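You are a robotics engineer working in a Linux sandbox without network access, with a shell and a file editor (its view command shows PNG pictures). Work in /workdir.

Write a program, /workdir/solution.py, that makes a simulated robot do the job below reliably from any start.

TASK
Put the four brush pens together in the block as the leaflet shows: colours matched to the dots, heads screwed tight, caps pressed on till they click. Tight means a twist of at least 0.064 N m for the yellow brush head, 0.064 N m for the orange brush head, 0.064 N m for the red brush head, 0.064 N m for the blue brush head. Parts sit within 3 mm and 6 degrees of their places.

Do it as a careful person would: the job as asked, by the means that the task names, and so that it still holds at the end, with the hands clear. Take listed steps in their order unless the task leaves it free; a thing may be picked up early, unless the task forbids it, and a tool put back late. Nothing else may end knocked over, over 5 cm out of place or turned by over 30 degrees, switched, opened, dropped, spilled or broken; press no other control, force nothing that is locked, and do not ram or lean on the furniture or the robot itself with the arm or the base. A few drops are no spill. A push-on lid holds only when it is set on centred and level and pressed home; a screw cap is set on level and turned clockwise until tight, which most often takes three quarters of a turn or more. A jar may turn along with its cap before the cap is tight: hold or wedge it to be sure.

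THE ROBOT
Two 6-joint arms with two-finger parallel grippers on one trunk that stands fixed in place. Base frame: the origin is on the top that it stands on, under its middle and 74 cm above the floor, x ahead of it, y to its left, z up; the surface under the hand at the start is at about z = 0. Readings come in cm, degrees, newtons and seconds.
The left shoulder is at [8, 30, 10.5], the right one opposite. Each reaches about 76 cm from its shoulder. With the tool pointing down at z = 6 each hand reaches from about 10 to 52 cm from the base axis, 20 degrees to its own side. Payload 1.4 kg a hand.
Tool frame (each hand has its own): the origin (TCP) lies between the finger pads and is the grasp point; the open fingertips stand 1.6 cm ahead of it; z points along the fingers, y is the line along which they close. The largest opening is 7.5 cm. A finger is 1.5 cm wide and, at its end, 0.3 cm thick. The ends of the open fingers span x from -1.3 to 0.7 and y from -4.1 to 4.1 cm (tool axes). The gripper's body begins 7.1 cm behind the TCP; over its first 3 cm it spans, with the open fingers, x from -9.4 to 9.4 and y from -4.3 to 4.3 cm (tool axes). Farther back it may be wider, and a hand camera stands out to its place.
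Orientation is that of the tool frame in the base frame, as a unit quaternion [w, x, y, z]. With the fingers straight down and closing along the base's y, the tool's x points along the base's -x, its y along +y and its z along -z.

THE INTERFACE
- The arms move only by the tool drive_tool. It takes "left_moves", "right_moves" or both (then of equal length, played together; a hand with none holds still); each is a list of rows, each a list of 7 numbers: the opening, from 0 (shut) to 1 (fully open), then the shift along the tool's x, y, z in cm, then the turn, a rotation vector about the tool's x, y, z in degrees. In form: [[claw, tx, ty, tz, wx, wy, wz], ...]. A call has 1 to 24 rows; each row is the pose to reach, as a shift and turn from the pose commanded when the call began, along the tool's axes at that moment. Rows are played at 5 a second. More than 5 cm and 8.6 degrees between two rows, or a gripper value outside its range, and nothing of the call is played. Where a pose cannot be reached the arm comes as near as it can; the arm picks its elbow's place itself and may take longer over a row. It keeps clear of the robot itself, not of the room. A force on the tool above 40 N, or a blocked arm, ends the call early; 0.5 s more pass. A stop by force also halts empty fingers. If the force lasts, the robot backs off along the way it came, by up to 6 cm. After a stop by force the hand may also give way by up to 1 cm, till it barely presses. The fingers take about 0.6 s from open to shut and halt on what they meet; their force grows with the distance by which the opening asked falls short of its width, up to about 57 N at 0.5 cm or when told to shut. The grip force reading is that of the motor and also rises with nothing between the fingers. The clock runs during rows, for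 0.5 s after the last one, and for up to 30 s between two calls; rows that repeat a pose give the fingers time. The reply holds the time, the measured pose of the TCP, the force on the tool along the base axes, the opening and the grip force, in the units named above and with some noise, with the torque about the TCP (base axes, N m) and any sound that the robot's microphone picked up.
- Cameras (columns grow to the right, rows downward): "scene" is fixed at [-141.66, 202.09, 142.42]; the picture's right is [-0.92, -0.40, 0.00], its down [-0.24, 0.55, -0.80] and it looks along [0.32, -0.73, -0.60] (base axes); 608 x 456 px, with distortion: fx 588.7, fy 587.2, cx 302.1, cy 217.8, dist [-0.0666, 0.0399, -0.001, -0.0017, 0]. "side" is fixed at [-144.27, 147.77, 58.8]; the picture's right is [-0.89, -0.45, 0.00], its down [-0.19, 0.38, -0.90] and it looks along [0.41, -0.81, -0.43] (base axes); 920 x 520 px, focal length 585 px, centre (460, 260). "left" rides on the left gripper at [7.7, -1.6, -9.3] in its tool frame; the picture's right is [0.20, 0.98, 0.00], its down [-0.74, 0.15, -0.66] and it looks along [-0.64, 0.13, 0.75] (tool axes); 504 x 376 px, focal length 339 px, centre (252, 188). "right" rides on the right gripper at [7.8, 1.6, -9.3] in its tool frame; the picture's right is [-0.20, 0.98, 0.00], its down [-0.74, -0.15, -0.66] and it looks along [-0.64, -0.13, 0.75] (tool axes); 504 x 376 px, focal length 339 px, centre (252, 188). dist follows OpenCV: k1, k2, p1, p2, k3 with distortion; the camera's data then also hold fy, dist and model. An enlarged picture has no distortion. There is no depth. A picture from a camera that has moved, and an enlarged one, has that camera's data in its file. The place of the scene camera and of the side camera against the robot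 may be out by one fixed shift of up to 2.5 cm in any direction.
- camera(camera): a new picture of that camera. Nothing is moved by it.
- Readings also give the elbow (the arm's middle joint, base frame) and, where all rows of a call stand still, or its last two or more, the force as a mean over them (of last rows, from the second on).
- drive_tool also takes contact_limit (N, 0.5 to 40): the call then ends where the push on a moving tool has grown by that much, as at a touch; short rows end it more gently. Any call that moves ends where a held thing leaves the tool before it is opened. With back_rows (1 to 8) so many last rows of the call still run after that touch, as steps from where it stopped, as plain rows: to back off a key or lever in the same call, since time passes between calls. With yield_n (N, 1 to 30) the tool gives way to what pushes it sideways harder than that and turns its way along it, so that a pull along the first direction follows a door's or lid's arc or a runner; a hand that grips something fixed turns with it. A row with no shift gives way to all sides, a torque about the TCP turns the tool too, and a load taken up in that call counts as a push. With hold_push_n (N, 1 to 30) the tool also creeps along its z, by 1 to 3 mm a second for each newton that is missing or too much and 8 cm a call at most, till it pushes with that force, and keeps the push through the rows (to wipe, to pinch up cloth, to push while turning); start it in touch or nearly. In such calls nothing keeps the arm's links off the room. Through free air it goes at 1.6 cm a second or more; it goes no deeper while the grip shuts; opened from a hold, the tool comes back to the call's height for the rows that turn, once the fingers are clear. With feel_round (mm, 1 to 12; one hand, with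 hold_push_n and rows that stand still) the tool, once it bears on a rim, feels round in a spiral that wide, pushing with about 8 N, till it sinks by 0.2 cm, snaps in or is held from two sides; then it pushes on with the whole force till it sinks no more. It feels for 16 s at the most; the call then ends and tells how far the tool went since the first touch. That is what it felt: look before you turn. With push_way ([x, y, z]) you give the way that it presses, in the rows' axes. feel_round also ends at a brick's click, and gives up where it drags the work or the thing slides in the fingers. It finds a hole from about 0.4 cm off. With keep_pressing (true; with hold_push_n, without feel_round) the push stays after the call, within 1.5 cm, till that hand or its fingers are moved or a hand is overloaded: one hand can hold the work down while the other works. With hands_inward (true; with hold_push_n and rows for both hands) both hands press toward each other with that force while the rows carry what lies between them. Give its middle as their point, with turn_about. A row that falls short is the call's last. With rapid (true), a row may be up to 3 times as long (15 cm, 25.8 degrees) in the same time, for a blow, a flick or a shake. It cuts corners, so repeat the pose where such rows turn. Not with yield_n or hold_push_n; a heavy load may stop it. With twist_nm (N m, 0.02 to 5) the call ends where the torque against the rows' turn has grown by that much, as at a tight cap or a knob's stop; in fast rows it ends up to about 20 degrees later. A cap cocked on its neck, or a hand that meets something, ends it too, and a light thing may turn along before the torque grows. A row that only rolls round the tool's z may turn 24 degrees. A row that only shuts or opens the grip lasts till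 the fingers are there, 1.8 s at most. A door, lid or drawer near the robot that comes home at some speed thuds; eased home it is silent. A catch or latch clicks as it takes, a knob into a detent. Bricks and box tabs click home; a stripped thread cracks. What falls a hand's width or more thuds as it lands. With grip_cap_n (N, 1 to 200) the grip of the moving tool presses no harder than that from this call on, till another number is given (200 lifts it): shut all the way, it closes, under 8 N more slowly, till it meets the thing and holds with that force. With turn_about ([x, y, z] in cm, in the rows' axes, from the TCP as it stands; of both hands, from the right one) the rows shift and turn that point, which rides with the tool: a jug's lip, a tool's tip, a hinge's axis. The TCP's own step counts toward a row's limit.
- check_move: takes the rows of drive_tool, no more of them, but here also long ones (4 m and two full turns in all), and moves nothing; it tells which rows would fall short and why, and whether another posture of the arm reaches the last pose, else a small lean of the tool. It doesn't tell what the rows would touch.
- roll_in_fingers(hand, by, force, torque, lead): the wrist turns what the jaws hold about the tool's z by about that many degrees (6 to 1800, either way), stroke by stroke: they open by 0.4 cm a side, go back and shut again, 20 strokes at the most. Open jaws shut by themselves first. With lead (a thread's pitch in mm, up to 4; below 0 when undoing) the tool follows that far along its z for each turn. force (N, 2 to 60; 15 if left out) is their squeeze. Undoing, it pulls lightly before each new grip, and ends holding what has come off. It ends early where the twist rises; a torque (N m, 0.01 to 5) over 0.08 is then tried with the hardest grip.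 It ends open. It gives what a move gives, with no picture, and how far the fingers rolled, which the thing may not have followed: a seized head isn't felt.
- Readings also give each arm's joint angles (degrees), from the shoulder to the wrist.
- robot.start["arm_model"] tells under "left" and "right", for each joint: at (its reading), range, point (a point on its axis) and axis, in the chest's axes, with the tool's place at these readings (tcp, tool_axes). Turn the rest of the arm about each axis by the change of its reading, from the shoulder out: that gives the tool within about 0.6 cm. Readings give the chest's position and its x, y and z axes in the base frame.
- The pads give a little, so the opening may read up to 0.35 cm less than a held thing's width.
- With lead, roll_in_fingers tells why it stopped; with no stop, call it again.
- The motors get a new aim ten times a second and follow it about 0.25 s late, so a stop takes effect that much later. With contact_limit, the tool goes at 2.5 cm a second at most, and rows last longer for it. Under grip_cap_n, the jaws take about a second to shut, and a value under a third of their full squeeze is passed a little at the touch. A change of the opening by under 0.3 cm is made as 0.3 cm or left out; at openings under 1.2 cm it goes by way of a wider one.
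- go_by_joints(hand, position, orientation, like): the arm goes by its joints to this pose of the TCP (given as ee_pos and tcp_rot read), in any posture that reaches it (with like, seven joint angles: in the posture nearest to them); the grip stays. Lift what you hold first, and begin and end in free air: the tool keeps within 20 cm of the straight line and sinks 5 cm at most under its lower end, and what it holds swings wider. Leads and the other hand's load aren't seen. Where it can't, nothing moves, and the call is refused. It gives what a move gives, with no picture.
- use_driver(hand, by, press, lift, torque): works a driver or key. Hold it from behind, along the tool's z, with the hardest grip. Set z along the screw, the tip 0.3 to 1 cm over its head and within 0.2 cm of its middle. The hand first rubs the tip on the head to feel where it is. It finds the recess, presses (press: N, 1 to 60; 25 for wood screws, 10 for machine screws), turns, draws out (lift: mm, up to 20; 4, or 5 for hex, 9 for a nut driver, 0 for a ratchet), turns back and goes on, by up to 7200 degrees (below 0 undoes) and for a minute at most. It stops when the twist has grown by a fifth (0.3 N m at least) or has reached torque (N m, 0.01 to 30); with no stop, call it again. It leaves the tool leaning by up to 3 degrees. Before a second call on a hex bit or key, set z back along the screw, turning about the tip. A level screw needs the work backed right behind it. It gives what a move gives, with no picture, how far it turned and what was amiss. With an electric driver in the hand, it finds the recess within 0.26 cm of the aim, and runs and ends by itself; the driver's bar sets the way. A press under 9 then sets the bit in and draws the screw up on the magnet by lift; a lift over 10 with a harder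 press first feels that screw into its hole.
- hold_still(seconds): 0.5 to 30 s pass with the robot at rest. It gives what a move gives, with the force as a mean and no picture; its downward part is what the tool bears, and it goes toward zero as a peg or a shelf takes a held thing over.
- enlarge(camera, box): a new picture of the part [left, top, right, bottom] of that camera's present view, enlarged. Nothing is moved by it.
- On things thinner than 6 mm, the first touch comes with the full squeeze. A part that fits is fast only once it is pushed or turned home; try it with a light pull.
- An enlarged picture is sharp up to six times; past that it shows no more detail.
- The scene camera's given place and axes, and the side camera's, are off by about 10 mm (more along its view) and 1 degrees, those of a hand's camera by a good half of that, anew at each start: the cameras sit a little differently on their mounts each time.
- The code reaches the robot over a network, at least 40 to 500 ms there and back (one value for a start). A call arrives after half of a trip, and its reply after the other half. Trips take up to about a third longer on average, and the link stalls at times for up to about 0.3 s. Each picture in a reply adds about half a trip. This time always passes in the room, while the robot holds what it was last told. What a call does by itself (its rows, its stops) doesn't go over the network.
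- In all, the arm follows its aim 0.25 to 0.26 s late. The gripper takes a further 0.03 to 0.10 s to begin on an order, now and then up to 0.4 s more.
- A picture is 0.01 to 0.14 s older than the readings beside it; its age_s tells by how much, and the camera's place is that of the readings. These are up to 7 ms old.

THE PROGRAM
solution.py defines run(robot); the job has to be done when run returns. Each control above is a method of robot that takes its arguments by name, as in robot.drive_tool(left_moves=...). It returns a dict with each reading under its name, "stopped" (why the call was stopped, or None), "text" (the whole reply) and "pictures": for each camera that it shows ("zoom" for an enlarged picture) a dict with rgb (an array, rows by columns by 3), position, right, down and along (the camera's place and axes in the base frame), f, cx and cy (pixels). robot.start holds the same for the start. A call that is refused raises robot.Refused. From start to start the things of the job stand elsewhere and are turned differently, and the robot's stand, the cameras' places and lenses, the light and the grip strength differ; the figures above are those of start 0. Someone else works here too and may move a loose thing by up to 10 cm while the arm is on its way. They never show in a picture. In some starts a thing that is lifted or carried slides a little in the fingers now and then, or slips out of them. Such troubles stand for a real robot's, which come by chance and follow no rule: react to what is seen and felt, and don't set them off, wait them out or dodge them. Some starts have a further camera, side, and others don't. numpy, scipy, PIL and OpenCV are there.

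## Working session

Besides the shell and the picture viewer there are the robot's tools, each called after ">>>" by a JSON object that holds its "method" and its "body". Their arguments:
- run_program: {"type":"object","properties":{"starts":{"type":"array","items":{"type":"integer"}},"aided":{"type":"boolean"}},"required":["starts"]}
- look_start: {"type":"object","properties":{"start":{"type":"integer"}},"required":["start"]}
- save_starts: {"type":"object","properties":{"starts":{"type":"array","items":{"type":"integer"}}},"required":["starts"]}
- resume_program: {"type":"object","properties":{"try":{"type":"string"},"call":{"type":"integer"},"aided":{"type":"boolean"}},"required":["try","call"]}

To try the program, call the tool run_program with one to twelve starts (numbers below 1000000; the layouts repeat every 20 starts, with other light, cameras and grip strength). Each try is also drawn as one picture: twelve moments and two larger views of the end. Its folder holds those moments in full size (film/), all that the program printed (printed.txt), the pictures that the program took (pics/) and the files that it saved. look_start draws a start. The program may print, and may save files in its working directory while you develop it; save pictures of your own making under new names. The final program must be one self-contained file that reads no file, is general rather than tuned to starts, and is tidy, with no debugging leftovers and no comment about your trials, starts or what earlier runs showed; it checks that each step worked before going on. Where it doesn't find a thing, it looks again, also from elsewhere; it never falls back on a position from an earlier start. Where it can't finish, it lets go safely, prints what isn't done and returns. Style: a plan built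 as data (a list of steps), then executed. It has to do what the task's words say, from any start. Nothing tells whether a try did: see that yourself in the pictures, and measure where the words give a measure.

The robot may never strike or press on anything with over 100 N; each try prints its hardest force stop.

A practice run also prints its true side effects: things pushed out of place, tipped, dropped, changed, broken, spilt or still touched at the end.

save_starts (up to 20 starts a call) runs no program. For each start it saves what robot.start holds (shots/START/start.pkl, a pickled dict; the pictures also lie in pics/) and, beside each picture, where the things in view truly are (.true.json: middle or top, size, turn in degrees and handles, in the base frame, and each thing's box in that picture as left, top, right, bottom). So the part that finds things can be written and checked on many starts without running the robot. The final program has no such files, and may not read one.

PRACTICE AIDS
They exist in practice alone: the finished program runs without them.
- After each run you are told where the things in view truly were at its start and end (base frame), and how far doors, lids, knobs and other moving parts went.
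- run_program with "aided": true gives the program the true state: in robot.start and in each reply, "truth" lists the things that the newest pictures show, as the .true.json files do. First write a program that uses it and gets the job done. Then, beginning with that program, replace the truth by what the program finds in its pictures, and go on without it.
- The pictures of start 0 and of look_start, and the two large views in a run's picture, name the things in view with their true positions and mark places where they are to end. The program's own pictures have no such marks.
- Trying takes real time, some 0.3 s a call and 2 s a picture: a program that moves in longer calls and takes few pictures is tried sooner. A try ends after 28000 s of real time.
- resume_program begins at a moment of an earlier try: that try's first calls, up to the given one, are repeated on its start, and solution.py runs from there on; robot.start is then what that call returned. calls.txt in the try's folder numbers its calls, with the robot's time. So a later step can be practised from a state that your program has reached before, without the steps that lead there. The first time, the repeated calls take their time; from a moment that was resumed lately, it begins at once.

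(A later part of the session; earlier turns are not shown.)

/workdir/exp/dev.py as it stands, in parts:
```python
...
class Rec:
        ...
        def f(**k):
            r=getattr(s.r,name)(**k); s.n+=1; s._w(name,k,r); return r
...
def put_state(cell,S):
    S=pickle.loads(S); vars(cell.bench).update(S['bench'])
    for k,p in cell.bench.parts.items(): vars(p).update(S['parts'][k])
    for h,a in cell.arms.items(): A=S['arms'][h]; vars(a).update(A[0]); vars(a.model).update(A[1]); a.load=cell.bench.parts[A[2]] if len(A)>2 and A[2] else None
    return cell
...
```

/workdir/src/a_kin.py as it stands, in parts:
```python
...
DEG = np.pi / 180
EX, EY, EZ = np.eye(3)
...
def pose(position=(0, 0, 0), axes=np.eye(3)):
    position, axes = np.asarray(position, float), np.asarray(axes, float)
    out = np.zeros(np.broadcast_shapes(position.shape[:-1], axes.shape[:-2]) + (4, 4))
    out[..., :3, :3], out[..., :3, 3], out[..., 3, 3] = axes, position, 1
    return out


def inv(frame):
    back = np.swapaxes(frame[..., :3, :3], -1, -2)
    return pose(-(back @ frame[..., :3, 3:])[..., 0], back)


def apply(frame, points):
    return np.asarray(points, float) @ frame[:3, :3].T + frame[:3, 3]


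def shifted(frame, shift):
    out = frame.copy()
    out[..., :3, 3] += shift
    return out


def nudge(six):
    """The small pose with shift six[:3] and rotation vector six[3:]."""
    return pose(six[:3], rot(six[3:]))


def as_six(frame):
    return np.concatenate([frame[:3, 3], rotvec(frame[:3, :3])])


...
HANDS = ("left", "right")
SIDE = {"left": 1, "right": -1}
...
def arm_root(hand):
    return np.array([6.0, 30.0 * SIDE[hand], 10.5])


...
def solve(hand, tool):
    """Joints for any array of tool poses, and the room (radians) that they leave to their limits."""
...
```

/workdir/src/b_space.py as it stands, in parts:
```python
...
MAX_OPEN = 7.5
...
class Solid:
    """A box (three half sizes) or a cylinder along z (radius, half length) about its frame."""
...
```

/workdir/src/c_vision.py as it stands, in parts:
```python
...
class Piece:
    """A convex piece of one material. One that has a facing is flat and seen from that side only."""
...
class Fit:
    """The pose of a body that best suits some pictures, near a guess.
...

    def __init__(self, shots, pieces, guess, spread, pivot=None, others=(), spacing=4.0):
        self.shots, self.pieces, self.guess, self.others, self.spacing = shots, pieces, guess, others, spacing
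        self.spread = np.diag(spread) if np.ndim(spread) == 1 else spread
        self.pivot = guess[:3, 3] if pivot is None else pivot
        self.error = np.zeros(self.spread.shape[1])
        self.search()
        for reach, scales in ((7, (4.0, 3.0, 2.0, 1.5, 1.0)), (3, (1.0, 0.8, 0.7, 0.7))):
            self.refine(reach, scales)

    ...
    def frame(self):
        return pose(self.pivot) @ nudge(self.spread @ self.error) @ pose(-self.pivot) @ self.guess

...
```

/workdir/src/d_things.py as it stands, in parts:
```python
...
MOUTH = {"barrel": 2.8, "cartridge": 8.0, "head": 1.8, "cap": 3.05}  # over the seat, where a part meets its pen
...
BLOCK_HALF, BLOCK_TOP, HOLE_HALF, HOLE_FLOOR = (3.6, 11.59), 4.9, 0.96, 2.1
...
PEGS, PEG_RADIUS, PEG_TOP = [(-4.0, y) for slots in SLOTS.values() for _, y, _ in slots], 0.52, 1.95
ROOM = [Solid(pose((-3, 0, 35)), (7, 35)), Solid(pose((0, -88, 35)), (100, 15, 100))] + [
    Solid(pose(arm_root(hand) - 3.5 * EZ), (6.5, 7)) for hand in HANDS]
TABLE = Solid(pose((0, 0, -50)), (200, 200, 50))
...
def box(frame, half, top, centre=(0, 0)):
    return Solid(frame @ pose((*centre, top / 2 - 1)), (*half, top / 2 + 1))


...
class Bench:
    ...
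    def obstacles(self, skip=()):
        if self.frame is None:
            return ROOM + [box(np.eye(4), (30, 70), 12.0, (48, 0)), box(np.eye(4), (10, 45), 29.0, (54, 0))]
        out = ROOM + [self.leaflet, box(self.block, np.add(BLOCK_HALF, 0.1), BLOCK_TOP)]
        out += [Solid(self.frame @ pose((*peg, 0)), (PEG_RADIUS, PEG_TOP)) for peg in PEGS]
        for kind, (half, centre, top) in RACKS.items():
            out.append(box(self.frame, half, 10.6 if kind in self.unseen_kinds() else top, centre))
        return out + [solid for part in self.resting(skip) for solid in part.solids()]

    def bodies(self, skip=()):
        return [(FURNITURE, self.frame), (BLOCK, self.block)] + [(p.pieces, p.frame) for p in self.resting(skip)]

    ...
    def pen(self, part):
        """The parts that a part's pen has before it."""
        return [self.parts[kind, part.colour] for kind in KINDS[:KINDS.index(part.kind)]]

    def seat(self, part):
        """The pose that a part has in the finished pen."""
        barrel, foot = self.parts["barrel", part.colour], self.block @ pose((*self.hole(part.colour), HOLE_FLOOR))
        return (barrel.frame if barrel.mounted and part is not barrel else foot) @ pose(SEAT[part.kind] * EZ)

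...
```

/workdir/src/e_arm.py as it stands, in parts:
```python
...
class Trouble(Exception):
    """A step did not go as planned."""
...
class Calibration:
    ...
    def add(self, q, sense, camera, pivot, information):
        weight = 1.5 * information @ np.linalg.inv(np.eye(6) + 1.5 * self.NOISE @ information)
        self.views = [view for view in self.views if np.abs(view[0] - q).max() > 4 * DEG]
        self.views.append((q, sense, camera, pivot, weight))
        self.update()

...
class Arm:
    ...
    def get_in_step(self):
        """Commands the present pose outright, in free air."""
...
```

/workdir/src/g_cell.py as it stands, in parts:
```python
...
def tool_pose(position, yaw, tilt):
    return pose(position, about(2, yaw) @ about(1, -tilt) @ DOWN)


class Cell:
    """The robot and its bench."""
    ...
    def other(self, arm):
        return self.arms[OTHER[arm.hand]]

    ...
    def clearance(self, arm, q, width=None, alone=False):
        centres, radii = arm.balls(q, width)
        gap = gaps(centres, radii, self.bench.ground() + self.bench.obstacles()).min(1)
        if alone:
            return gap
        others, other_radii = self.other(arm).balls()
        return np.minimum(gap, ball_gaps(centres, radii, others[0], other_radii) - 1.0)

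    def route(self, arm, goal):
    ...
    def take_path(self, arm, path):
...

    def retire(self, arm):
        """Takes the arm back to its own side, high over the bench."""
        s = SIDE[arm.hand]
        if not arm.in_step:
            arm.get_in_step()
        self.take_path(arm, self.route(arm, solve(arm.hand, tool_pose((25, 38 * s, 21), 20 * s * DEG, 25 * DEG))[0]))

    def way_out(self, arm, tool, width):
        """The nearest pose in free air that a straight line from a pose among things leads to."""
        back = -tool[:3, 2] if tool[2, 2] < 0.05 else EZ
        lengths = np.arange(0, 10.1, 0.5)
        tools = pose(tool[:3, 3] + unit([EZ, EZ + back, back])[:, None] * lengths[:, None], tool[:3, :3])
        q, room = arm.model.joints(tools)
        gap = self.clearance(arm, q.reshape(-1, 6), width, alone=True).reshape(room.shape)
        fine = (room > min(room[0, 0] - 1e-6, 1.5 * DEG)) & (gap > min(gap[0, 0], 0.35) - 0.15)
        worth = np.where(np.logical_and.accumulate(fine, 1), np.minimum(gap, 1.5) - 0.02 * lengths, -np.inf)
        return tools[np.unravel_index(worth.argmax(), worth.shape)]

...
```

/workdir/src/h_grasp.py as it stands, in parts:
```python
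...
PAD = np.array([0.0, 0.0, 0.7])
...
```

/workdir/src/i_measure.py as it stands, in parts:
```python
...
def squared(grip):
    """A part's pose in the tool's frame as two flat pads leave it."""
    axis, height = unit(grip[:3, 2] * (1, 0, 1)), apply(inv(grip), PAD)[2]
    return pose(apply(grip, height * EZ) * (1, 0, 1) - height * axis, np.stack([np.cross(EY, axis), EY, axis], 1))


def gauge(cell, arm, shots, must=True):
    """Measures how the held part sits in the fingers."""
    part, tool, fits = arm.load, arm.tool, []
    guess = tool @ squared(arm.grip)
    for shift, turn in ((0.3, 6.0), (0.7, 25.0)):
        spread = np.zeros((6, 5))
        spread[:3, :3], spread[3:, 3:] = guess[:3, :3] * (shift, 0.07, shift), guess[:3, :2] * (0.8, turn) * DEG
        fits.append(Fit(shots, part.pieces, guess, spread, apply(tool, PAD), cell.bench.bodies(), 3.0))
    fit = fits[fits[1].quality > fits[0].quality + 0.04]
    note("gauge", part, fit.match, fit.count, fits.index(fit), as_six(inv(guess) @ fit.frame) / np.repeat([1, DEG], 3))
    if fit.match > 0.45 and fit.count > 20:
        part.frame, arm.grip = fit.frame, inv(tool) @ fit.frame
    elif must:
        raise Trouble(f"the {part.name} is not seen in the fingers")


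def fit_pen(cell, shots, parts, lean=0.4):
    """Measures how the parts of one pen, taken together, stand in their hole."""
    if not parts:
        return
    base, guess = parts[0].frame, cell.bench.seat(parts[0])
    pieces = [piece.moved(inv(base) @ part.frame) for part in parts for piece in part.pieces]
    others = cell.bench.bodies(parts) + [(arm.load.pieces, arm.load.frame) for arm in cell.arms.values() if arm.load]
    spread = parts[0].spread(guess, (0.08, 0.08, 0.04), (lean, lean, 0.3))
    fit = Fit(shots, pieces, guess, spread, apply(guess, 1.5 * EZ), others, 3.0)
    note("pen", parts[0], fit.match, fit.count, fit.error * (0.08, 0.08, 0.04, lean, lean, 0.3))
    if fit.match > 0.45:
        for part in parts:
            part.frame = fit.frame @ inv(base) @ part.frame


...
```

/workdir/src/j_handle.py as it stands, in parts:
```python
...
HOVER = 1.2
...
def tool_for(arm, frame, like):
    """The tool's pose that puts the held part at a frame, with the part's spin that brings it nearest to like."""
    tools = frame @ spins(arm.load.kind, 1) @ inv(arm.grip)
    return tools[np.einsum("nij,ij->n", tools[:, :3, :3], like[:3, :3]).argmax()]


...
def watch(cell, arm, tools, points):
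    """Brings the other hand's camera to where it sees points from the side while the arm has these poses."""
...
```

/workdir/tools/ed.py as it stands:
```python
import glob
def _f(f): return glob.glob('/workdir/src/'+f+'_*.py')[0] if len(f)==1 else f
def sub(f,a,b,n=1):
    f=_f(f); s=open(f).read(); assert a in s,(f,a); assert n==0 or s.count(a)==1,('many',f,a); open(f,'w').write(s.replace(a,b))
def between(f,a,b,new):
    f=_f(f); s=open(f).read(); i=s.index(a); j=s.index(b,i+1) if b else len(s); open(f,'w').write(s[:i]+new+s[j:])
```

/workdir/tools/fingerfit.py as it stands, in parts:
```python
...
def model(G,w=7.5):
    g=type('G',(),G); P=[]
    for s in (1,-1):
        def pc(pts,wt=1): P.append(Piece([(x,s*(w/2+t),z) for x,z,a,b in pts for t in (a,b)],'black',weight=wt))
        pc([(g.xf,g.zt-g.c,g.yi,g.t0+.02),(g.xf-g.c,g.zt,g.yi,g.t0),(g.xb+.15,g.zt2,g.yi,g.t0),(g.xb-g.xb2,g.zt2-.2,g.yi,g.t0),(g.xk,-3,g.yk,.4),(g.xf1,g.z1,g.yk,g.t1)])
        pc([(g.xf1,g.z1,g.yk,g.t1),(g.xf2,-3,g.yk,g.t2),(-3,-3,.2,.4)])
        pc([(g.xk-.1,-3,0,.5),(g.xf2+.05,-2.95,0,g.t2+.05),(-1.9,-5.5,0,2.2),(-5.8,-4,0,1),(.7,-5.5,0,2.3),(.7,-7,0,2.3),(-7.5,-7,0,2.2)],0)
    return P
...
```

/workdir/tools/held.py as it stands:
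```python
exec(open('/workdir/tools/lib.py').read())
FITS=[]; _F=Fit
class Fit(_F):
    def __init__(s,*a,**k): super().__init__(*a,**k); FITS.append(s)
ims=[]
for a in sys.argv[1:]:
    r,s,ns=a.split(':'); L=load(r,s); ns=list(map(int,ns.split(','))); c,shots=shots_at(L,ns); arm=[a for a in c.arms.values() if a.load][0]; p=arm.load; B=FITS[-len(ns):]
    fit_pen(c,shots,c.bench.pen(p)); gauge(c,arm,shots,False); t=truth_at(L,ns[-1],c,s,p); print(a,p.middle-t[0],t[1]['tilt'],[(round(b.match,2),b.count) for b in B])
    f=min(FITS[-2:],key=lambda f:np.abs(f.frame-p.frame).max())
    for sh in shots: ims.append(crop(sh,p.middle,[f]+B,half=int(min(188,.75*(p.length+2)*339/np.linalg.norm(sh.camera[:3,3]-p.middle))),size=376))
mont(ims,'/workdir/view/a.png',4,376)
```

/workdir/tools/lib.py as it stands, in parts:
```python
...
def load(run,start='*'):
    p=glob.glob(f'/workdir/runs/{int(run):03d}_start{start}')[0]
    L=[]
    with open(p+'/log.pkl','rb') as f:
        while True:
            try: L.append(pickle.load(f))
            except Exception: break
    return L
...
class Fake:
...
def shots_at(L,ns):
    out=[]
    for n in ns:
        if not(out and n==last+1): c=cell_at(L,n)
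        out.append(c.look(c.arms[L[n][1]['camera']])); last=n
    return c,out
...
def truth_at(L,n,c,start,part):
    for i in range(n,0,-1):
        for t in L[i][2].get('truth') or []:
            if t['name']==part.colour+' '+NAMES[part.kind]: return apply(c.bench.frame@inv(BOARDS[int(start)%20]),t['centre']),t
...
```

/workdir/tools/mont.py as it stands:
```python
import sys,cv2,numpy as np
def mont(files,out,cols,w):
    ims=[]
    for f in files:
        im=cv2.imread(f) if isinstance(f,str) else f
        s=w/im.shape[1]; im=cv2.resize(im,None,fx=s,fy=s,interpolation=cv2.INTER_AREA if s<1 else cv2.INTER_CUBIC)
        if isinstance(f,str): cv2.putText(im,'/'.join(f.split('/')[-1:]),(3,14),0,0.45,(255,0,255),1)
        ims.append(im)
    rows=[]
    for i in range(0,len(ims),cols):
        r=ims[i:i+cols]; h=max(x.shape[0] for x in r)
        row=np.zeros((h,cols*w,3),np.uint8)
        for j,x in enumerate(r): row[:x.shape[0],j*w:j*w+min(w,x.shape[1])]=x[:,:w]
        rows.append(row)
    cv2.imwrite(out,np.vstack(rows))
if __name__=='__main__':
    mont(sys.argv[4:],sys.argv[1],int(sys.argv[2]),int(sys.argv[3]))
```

View /workdir/view/a.png

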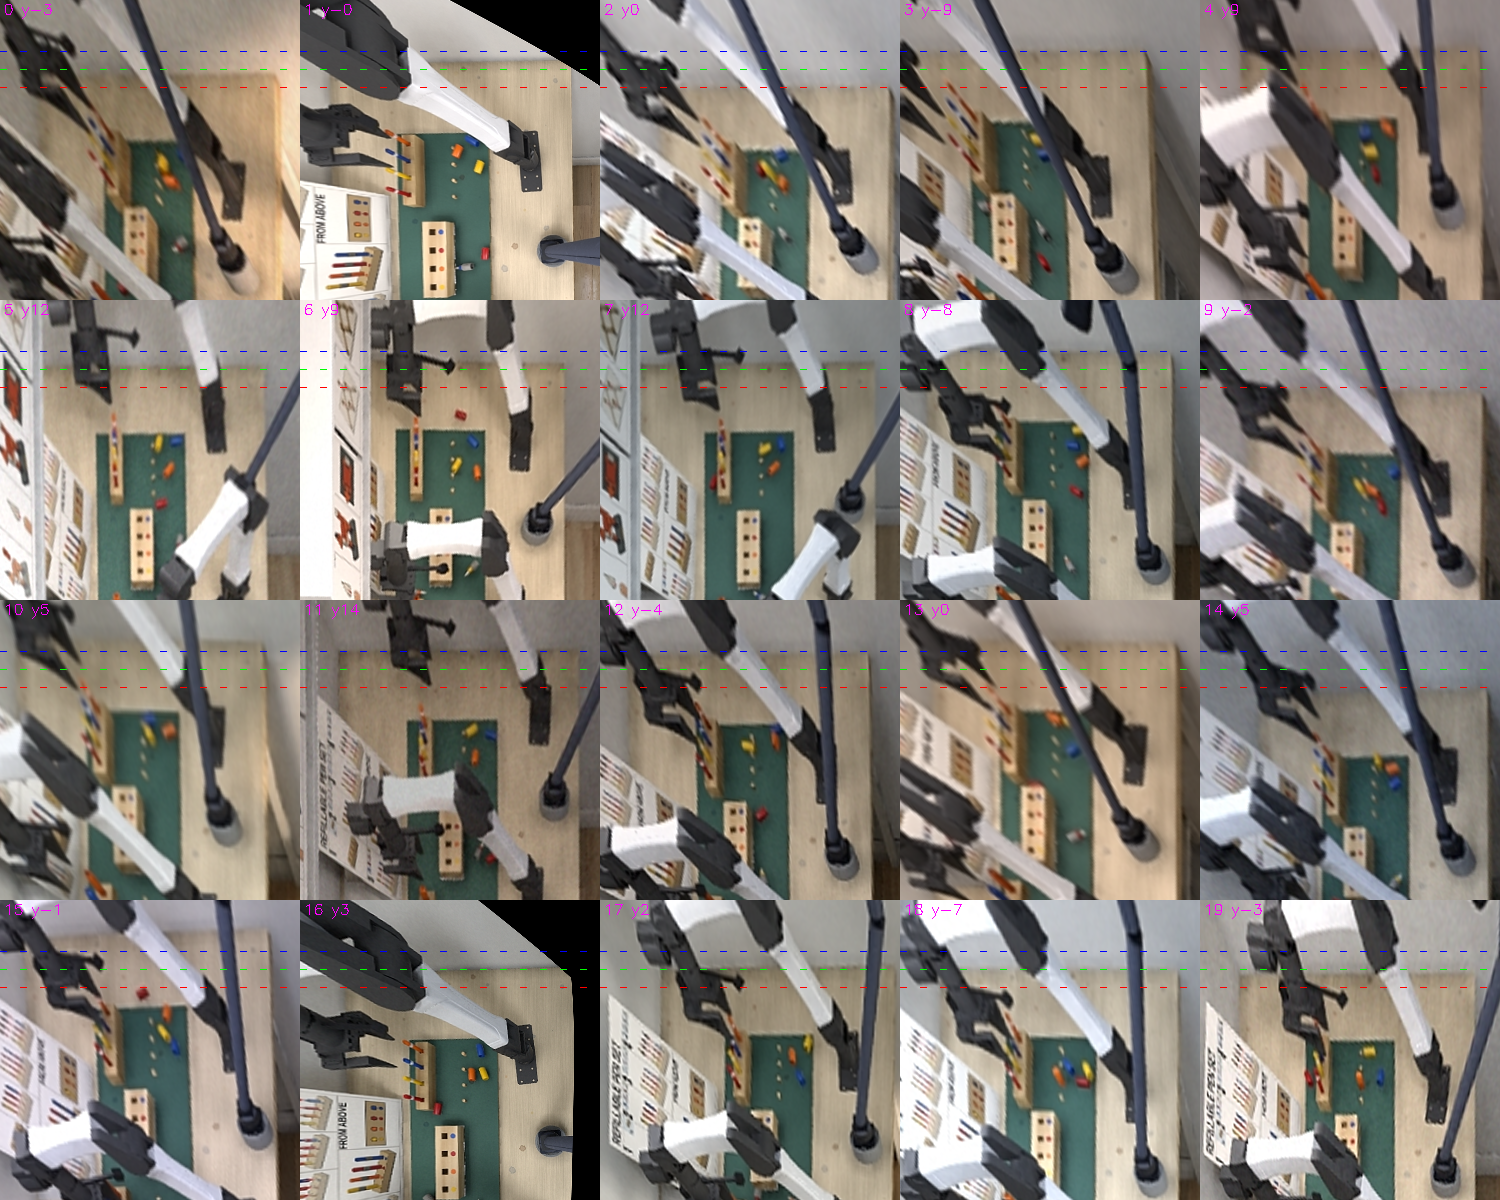

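```bash
cd /workdir && grep -l 'twist_nm' exp/*.py; grep -h 'heard' runs/016*/notes.txt | cut -d' ' -f6- | sort | uniq -c; python - <<'E'
import re
for s in (0,5,6,7):
    out=[];k=0
    for l in open(f'/workdir/runs/016_start{s}/notes.txt'):
        w=l.split()
        if len(w)>3 and w[3]=='screw':
            if out: print(' '.join(out[:9]))
            out=[str(s)+' '+' '.join(w[4:])+':'];tw=[];k+=1
            if s==7 and 3<k<9 or s==6 and k in(4,5,8,9): out=[]
        if len(w)>3 and w[3]=='twist': tw.append('%d/%d'%(100*float(w[4]),100*float(w[5])/5.4))
        if len(w)>3 and w[3]=='stroke' and out:
            if len(tw)==4: out.append('idle'+','.join(tw[:2]))
            if float(w[4])>2.5: out.append('[%.1f '%float(w[4])+','.join(tw[-2:])+']')
            tw=[]
    print(' '.join(out[:9]))
E
```

```text
     12 heard: snap
      3 heard: snap hardest press of base, trunk or arm so far: 31 N stops so far: 5
      2 heard: thud
      1 heard: thud stopped in row 18 (right hand): the held thing left the tool; the commanded pose is now the measured one
      1 heard: thud stopped in row 24 (right hand): the held thing left the tool; the commanded pose is now the measured one
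      1 heard: thud, thud, thud
      1 heard: thud, thud, thud, thud
0 blue head right 31 0.00:
0 blue head right 31 0.00:
0 blue head right 31 0.00:
0 blue head right 31 0.00:
0 blue head right 31 0.00:
0 blue head right 31 0.00:
0 blue head right 31 0.00:
0 orange head right 31 5.00: idle3/4,3/3 [2.9 2/2,3/3] [3.3 13/12,4/8] [3.8 11/10,7/5] [4.2 15/17,2/2] [4.6 16/15,6/5] [5.0 17/20,3/9] [5.4 19/17,5/11]
0 orange head right 31 5.00: idle4/1,-1/0 [2.9 17/5,7/5] [3.3 13/9,7/0] [3.8 14/9,6/3] [4.2 12/9,7/2] [4.6 20/9,7/2] [5.0 22/12,9/2] [5.4 22/15,4/4]
0 orange head right 31 5.00: idle3/-1,-1/-1 [2.6 16/12,6/13]
0 yellow head left 31 10.00:
0 yellow head left 31 10.00: idle1/-1,2/-2 [2.9 1/-1,7/3] [3.3 20/11,16/14] [3.4 18/16,13/14]
0 blue head right 31 0.00: idle1/4,0/5 [2.9 3/6,9/11] [3.3 19/27,20/27] [3.4 16/28,16/29]
5 blue head left 31 5.00:
5 blue head left 31 5.00:
5 blue head left 31 5.00:
5 blue head left 31 5.00:
5 blue head left 31 5.00:
5 blue head left 31 5.00:
5 blue head left 31 5.00:
5 orange head left 31 0.00: idle2/7,0/14 [2.9 4/14,12/21] [3.3 14/25,8/25] [3.4 13/25,6/19] [3.8 13/23,4/21] [4.2 18/27,9/21] [4.7 18/30,10/21] [4.7 17/29,15/21]
5 yellow head left 31 0.00: idle1/-2,4/-2 [2.9 2/6,7/6] [3.3 12/9,19/20] [3.4 15/10,21/20]
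5 blue head left 31 5.00: idle2/1,5/7 [2.9 2/0,3/1] [3.3 21/22,14/24] [3.4 21/22,16/20]
5 red head left 31 10.00: idle2/4,-1/8 [2.9 6/4,3/10] [3.3 16/23,11/20] [3.4 21/25,13/22]
6 blue head left 31 5.00: idle5/-2,1/0 [2.9 3/0,4/4] [3.3 18/21,17/14] [3.4 24/17,17/16]
6 red head left 31 10.00:
6 red head left 31 10.00:
6 red head left 31 10.00:
6 red head left 31 10.00:
6 yellow head left 31 0.00: idle2/0,2/5 [2.9 2/9,20/22] [3.3 7/9,22/25] [3.8 5/3,19/25] [4.2 3/-1,27/27] [4.6 4/9,35/43] [5.0 5/5,42/40] [5.4 2/7,40/45]
6 yellow head left 31 0.00: idle-1/3,-1/6
6 red head left 31 10.00: idle3/0,2/3 [2.9 2/3,11/11] [3.3 18/17,9/10] [3.8 20/15,3/10] [4.2 17/17,7/5] [4.6 18/20,9/12] [5.0 26/21,5/8] [5.4 24/24,12/8]
6 red head left 31 10.00:
6 red head left 31 10.00: idle5/2,4/5 [2.9 13/15,6/6] [3.3 19/20,6/2] [3.8 12/11,7/4] [4.2 17/13,9/10] [4.6 19/17,8/6] [5.0 24/13,10/4] [5.4 28/22,9/8]
6 red head left 31 10.00: idle4/3,2/10 [2.9 22/20,9/15] [3.3 15/18,10/8] [3.8 18/16,8/15] [4.2 18/20,4/11] [4.6 17/16,9/12] [5.0 17/20,14/11] [5.4 19/27,9/13]
6 red head left 31 10.00: idle3/-6,3/-2 [2.9 14/6,5/-3] [3.3 13/6,5/-2] [3.8 17/10,7/4] [4.2 18/8,7/0] [4.6 20/15,8/3] [5.0 21/19,11/10] [5.1 21/16,13/10]
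6 orange head left 31 10.00: idle3/0,-2/4 [2.9 6/4,2/3] [3.3 27/26,23/26] [3.4 23/25,19/26]
7 blue head left 31 5.00: idle1/3,0/5 [2.9 1/6,5/10] [3.3 11/18,6/16] [3.8 14/18,10/12] [4.2 18/20,9/18] [4.2 20/21,10/14]
7 red head left 28 0.00: idle5/4,1/8 [2.6 7/4,4/8] [3.0 6/15,17/14] [3.4 10/9,6/5] [3.8 8/7,5/8] [4.1 16/17,8/3] [4.5 10/14,1/0] [4.9 17/20,9/3]
7 red head left 28 0.00: idle2/4,5/5 [2.6 10/12,5/11] [3.0 12/15,6/16] [3.4 14/12,4/10] [3.8 10/17,3/3] [4.1 15/15,4/3] [4.5 10/20,5/5] [4.9 18/17,-1/3]
7 orange head left 30 0.00: idle3/1,2/4 [2.8 3/10,4/6] [3.2 3/8,20/27] [3.6 4/4,17/30] [4.0 4/8,22/27] [4.4 3/5,28/35] [4.8 8/7,31/37] [5.2 10/11,34/42]
7 yellow head left 31 0.00: idle0/5,3/6 [2.9 3/12,1/14] [3.3 22/29,11/17] [3.4 20/29,11/22]
7 red head left 31 15.00: idle1/9,3/10 [2.9 5/16,21/33] [3.3 5/1,21/22] [3.8 11/35,28/46] [3.8 5/24,21/45]
```

```bash
cd /workdir && python - <<'E'
import sys; sys.path.insert(0,'tools')
from ed import *
sub('c','pivot=None, others=(), spacing=4.0):','pivot=None, others=(), spacing=4.0, search=True):')
sub('c','''        self.search()
''','''        if search:
            self.search()
''')
between('i','def gauge','def fit_pen','''def gauge(cell, arm, shots, must=True):
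    """Measures how the held part sits in the fingers. A barrel's neck is left out: it lies in the hand's shadow."""
    part, tool, best = arm.load, arm.tool, None
    guess, pieces = tool @ squared(arm.grip), part.pieces
    if part.kind == "barrel":
        pieces = [pieces[0], Piece(pieces[1].corners, part.colour, weight=0)]
    for shift, turn, search in ((0.15, 2.0, False), (0.15, 2.0, True), (0.3, 6.0, True), (0.7, 25.0, True)):
        spread = np.zeros((6, 5))
        spread[:3, :3], spread[3:, 3:] = guess[:3, :3] * (shift, 0.08, shift), guess[:3, :2] * (0.8, turn) * DEG
        fit = Fit(shots, pieces, guess, spread, apply(tool, PAD), cell.bench.bodies(), 3.0, search)
        if best is None or fit.quality > best.quality + (0.02 if len(shots) > 1 else 0.04) * (1 + 3 * shift):
            best = fit
    note("gauge", part, best.match, best.count, best.quality, as_six(inv(guess) @ best.frame) / np.repeat([1, DEG], 3))
    if best.match > 0.5 and best.count > 20:
        part.frame, arm.grip = best.frame, inv(tool) @ best.frame
    elif must:
        raise Trouble(f"the {part.name} is not seen in the fingers")


''')
E
cat > tools/gaugetest.py <<'E'
exec(open('/workdir/tools/lib.py').read())
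import re,time
_n=note; OUT=[]
def note(*a): OUT.append(a)
for a in sys.argv[1:]:
    r,s=a.split(':'); L=load(r,s); seen=None; o=[]
    for l in open(glob.glob(f'/workdir/runs/{int(r):03d}_start{s}')[0]+'/notes.txt'):
        m=re.match(r'#(\d+) .*line up (\w+) (\w+) err\[(.*?)\]',l)
        if ' grip ' in l: seen=None
        if not m or seen: continue
        seen=1; n=int(m[1]); ns=[i for i in range(n-3,n+1) if L[i][0]=='camera' and all(x[0] in('camera','enlarge') for x in L[i:n+1])]
        c,shots=shots_at(L,ns); arm=[a for a in c.arms.values() if a.load][0]; p=arm.load; g=arm.grip; t=truth_at(L,n,c,s,p)
        fit_pen(c,shots,c.bench.pen(p)); t0=time.time(); gauge(c,arm,shots,False); A=p.frame; x=OUT[-1]; e=p.middle-t[0]; t0=time.time()-t0
        arm.grip=pose(PAD)@nudge(np.array([.25,0,-.35,0,10*DEG,0]))@pose(-PAD)@g; gauge(c,arm,shots,False); d=np.linalg.norm(p.frame[:3,3]-A[:3,3])
        o.append('%d%s%s%d %.2f/%d e%.2f%s'%(n,m[2][0],m[3][:3],len(ns),x[2],x[3],np.abs(e).max(),' SLIP%.2f(%.2f)'%(d,OUT[-1][2]) if d>.1 else ''))
    print(a,'; '.join(o),t0)
E
python tools/gaugetest.py 16:0 16:5 & python tools/gaugetest.py 16:6 16:7; wait
```

```text
16:0 60bbar2 0.88/177 e0.09; 98rbar2 0.85/163 e0.07; 137obar2 0.97/177 e0.12; 224ybar2 0.95/176 e0.05; 267ycar2 0.78/179 e0.10; 341ocar2 0.81/196 e0.07; 413rcar2 0.77/187 e0.03; 478bcar2 0.82/185 e0.07; 549bhea1 0.83/102 e0.03 SLIP0.16(0.74); 605ohea2 0.60/91 e0.07; 966yhea2 0.63/97 e0.11; 1043yhea2 0.65/99 e0.06; 1266rhea1 0.63/80 e0.20 SLIP0.30(0.52); 1476ycap1 0.92/54 e0.21 SLIP0.33(0.84); 1526ocap2 0.65/70 e0.06; 1596bcap2 0.67/74 e0.07 0.6193482875823975
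16:5 59bbar2 0.88/154 e0.07; 97rbar2 0.75/117 e0.06 SLIP0.16(0.69); 190obar2 0.92/140 e0.08; 257ybar2 0.90/140 e0.08; 297ycar2 0.87/221 e0.06; 369ocar2 0.82/209 e0.08; 462rcar2 0.78/213 e0.03; 533bcar2 0.83/198 e0.05; 667bhea1 0.91/117 e0.05 SLIP0.13(0.91); 703ohea2 0.80/176 e0.06; 854ohea2 0.59/93 e0.16; 1007yhea2 0.62/109 e0.15; 1200rhea2 0.84/151 e0.08; 1322ycap2 0.93/106 e0.10 SLIP0.11(0.87); 1390ocap1 0.46/32 e0.16; 1441rcap2 0.93/100 e0.04; 1534bcap2 0.74/87 e0.08 0.4996805191040039
16:6 60bbar2 0.90/175 e0.06; 100rbar2 0.59/92 e0.05 SLIP0.11(0.55); 259rbar2 0.82/157 e0.09; 306obar2 0.97/152 e0.12 SLIP0.39(0.88); 344ybar2 0.87/130 e0.15; 384ycar2 0.81/190 e0.13; 458ocar2 0.85/205 e0.08; 526rcar2 0.85/202 e0.06; 597bcar2 0.86/228 e0.08; 697bhea2 0.73/134 e0.06; 813rhea2 0.68/128 e0.04; 867rhea1 0.81/96 e0.07; 925yhea1 0.64/82 e0.06; 1916ohea1 0.77/98 e0.09 SLIP0.19(0.72); 2032ycap2 0.69/82 e0.08; 2105ocap2 0.74/74 e0.08; 2174rcap1 0.77/50 e0.05 SLIP0.23(0.77); 2278bcap2 0.65/64 e0.08 SLIP0.14(0.61) 0.5749025344848633
16:7 60bbar2 0.82/143 e0.11; 101rbar2 0.73/113 e0.11 SLIP0.26(0.67); 177obar2 0.88/123 e0.11 SLIP0.19(0.88); 217ybar2 0.69/97 e0.06 SLIP0.34(0.65); 256ycar2 0.87/212 e0.07; 329ocar2 0.78/176 e0.03; 409rcar2 0.78/193 e0.05; 476bcar2 0.85/241 e0.04; 598bhea2 0.73/94 e0.03; 742rhea2 0.61/91 e0.03; 1806ohea2 0.61/85 e0.07; 1949yhea2 0.56/62 e0.15; 2190ycap2 0.61/67 e0.14; 2253ocap1 0.47/26 e0.10; 2391ocap2 0.65/71 e0.15; 2547rcap2 0.83/107 e0.06; 2798bcap2 0.66/61 e0.12 0.3987598419189453
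```

```bash
cd /workdir && sed -i 's/FITS\[-2:\]/FITS[-4:]/' tools/held.py && python tools/held.py 16:5:1390 16:7:2253 16:6:99,100 16:7:1948,1949 16:7:2189,2190 | grep -v '^pen'
```

```text
Traceback (most recent call last):
  File "/workdir/tools/held.py", line 7, in <module>
    r,s,ns=a.split(':'); L=load(r,s); ns=list(map(int,ns.split(','))); c,shots=shots_at(L,ns); arm=[a for a in c.arms.values() if a.load][0]; p=arm.load; B=FITS[-len(ns):]
                                                                               ~~~~~~~~^^^^^^
  File "<string>", line 82, in shots_at
  File "/workdir/src/g_cell.py", line 173, in look
    shot, bench, tool = shot or self.snap(arm), self.bench, arm.tool
                                ~~~~~~~~~^^^^^
  File "/workdir/src/g_cell.py", line 149, in snap
    picture = self.robot.camera(camera=arm.hand)["pictures"][arm.hand]
              ~~~~~~~~~~~~~~~~~~~~~~~~~~~~~~~~~~~~~~~~~~~~~~^^^^^^^^^^
KeyError: 'right'
```

View /workdir/view/a.png

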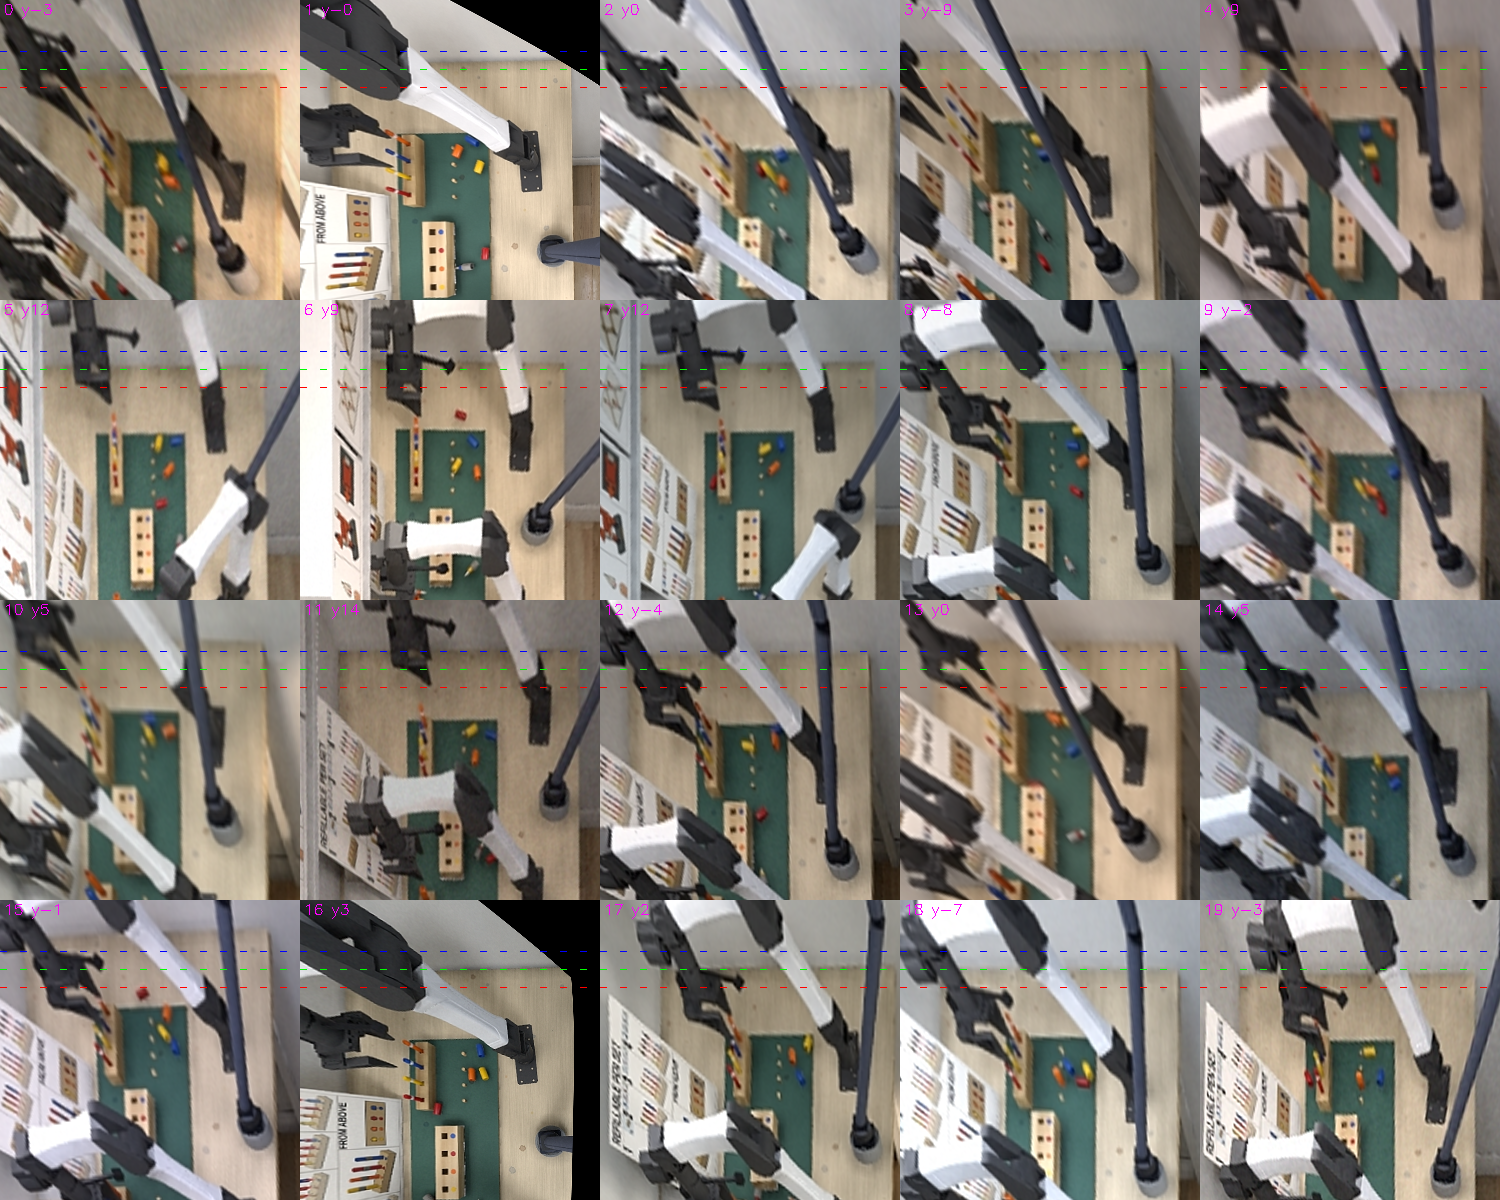

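```bash
cd /workdir && python tools/held.py 16:5:1389 16:7:2253 16:6:99,100 16:7:1948,1949 16:7:2187,2188 2>&1 | grep -v '^pen' | tail -12
```

```text
16:7:2253 [-0.1  -0.06  0.1 ] 1 [(0.97, 340)]
gauge red barrel 0.59 92 0.32 [ 0.15 -0.06  0.07 -0.64 -0.54  0.  ]
16:6:99,100 [-0.05 -0.05  0.05] 1 [(0.97, 287), (0.99, 329)]
gauge yellow head 0.56 62 0.26 [-0.07 -0.   -0.01  0.04 -0.48  0.  ]
16:7:1948,1949 [-0.15 -0.02  0.05] 1 [(0.0, 0), (0.87, 152)]
Traceback (most recent call last):
  File "/workdir/tools/held.py", line 7, in <module>
    r,s,ns=a.split(':'); L=load(r,s); ns=list(map(int,ns.split(','))); c,shots=shots_at(L,ns); arm=[a for a in c.arms.values() if a.load][0]; p=arm.load; B=FITS[-len(ns):]
                                                                               ~~~~~~~~^^^^^^
  File "<string>", line 81, in shots_at
  File "<string>", line 77, in cell_at
KeyError: 'state'
```

```bash
cd /workdir && python tools/held.py 16:5:1389 16:7:2253 16:6:99,100 16:7:1948,1949 16:7:2189,2190 2>&1 | tail -1
```

```text
16:7:2189,2190 [-0.14  0.07  0.01] 2 [(0.0, 0), (0.89, 146)]
```

View /workdir/view/a.png

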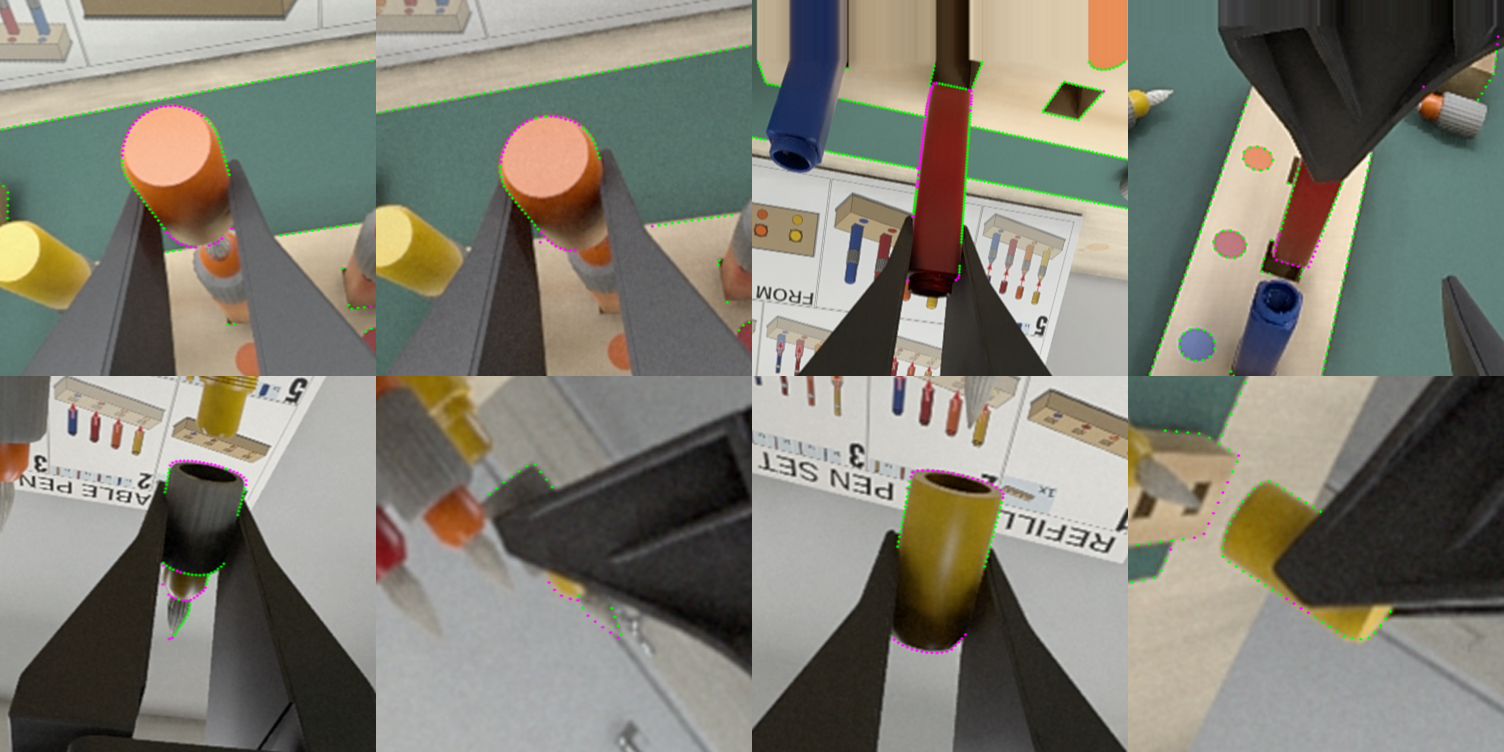

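```bash
cd /workdir && python - <<'E'
import sys; sys.path.insert(0,'tools')
from ed import *
sub('i','best.match > 0.5 and best.count > 20','best.match > 0.36 and best.count > 16')
sub('d','''ROOM = [Solid(pose((-3, 0, 35)), (7, 35)), Solid(pose((0, -88, 35)), (100, 15, 100))] + [
    Solid(pose(arm_root(hand) - 3.5 * EZ), (6.5, 7)) for hand in HANDS]''','''WALLS = [((51, 0, 0), (15, 150, 150)), ((0, -76, 0), (150, 15, 150))]
ROBOT = [Solid(pose((-3, 0, 35)), (7, 35))] + [Solid(pose(arm_root(hand) - 3.5 * EZ), (6.5, 7)) for hand in HANDS]
UNEXPLORED = [Solid(pose((48, 0, 0)), (30, 70, 12)), Solid(pose((54, 0, 0)), (10, 45, 29)),
              Solid(pose((0, -61, 0)), (150, 15, 150))]''')
sub('d','''ROOM + [box(np.eye(4), (30, 70), 12.0, (48, 0)), box(np.eye(4), (10, 45), 29.0, (54, 0))]''','ROBOT + UNEXPLORED')
sub('d','''        out = ROOM + [self.leaflet, box(self.block, np.add(BLOCK_HALF, 0.1), BLOCK_TOP)]
''','''        out = ROBOT + [self.leaflet, box(self.block, np.add(BLOCK_HALF, 0.1), BLOCK_TOP)]
        out += [Solid(self.frame @ pose(centre), half) for centre, half in WALLS]
''')
between('g','    def retire','    def way_out','''    def way_home(self, arm):
        """A path to a posture on the arm's own side, high over the bench; or None."""
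        s = SIDE[arm.hand]
        homes = solve(arm.hand, np.array([tool_pose((25, y * s, 21), 2.5 * (y - 30) * s * DEG, 25 * DEG)
                                          for y in (38, 35, 32, 29)]))[0]
        if not arm.in_step:
            arm.get_in_step()
        return self.route(arm, homes[self.clearance(arm, homes, MAX_OPEN, alone=True).clip(0, 4).argmax()])

    def retire(self, arm):
        path = self.way_home(arm)
        if path is None:
            self.take_path(self.other(arm), self.way_home(self.other(arm)))
            path = self.way_home(arm)
        self.take_path(arm, path)

''')
E
cat > /tmp/v.py <<'E'
exec(open('/workdir/tools/lib.py').read())
import time
for s,ns in ((0,(549,1266,1476)),(5,(667,1389,97)),(6,(867,925,1916,2174,100)),(7,(2253,101))):
    f=f'/tmp/w{s}.pkl'
    if not os.path.exists(f): L=load(16,s); pickle.dump({n:L[n][2]['state'] for n in ns},open(f,'wb'))
    for n,S in pickle.load(open(f,'rb')).items():
        c=put_state(Cell(Fake(None,0)),S); arm=[a for a in c.arms.values() if a.load][0]; part=arm.load; bench=c.bench
        mouth, goal = MOUTH[part.kind], bench.seat(part); tool = tool_for(arm, goal, arm.tool); over = shifted(tool, (mouth + HOVER) * EZ)
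        got=[]; c.travel=lambda a,q: got.append(a.model.tool(q)@a.model.mount); c.other(arm).opening=MAX_OPEN; t=time.time()
        for _ in range(2): watch(c, arm, [over, tool, c.way_out(arm, tool, 4.0)],[apply(goal, (mouth + height) * EZ) for height in (0.1, 1.5)])
        print(s,n,part.name,arm.hand,goal[:2,3].round(),tool[:3,2],[(g[:3,3]-apply(goal,mouth*EZ)).round() for g in got],'%.1f'%((time.time()-t)/2))
E
python /tmp/v.py
```

```text
0 549 blue head left [ 33. -12.] [ 0.87  0.05 -0.49] [array([ -0., -21.,   2.])] 0.2
0 1266 red head right [33. -7.] [ 0.86 -0.44 -0.25] [] 0.1
0 1476 yellow cap right [32.  5.] [ 0.69 -0.15 -0.7 ] [] 0.2
5 667 blue head right [35.  3.] [ 0.81 -0.32 -0.5 ] [] 0.2
5 1389 orange cap right [36. 14.] [ 0.86 -0.1  -0.5 ] [] 0.2
5 97 red barrel left [36.  8.] [ 0.5  -0.06 -0.87] [array([  3., -22.,  21.]), array([  3., -29.,   9.])] 0.1
6 867 red head right [32.  8.] [ 0.84 -0.19 -0.5 ] [] 0.2
6 925 yellow head left [31. 19.] [ 0.82  0.52 -0.26] [] 0.1
6 1916 orange head left [31. 13.] [ 0.83  0.26 -0.5 ] [] 0.1
6 2174 red cap right [32.  8.] [ 0.93 -0.21 -0.29] [] 0.2
6 100 red barrel left [32.  8.] [ 0.5   0.02 -0.87] [array([ -4., -17.,  22.]), array([ -1., -22.,  26.])] 0.1
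7 2253 orange cap right [36. 14.] [ 0.86 -0.07 -0.5 ] [] 0.2
7 101 red barrel left [35.  9.] [ 0.5  -0.04 -0.87] [array([  7., -29.,   9.]), array([  6., -20.,   9.])] 0.1
```

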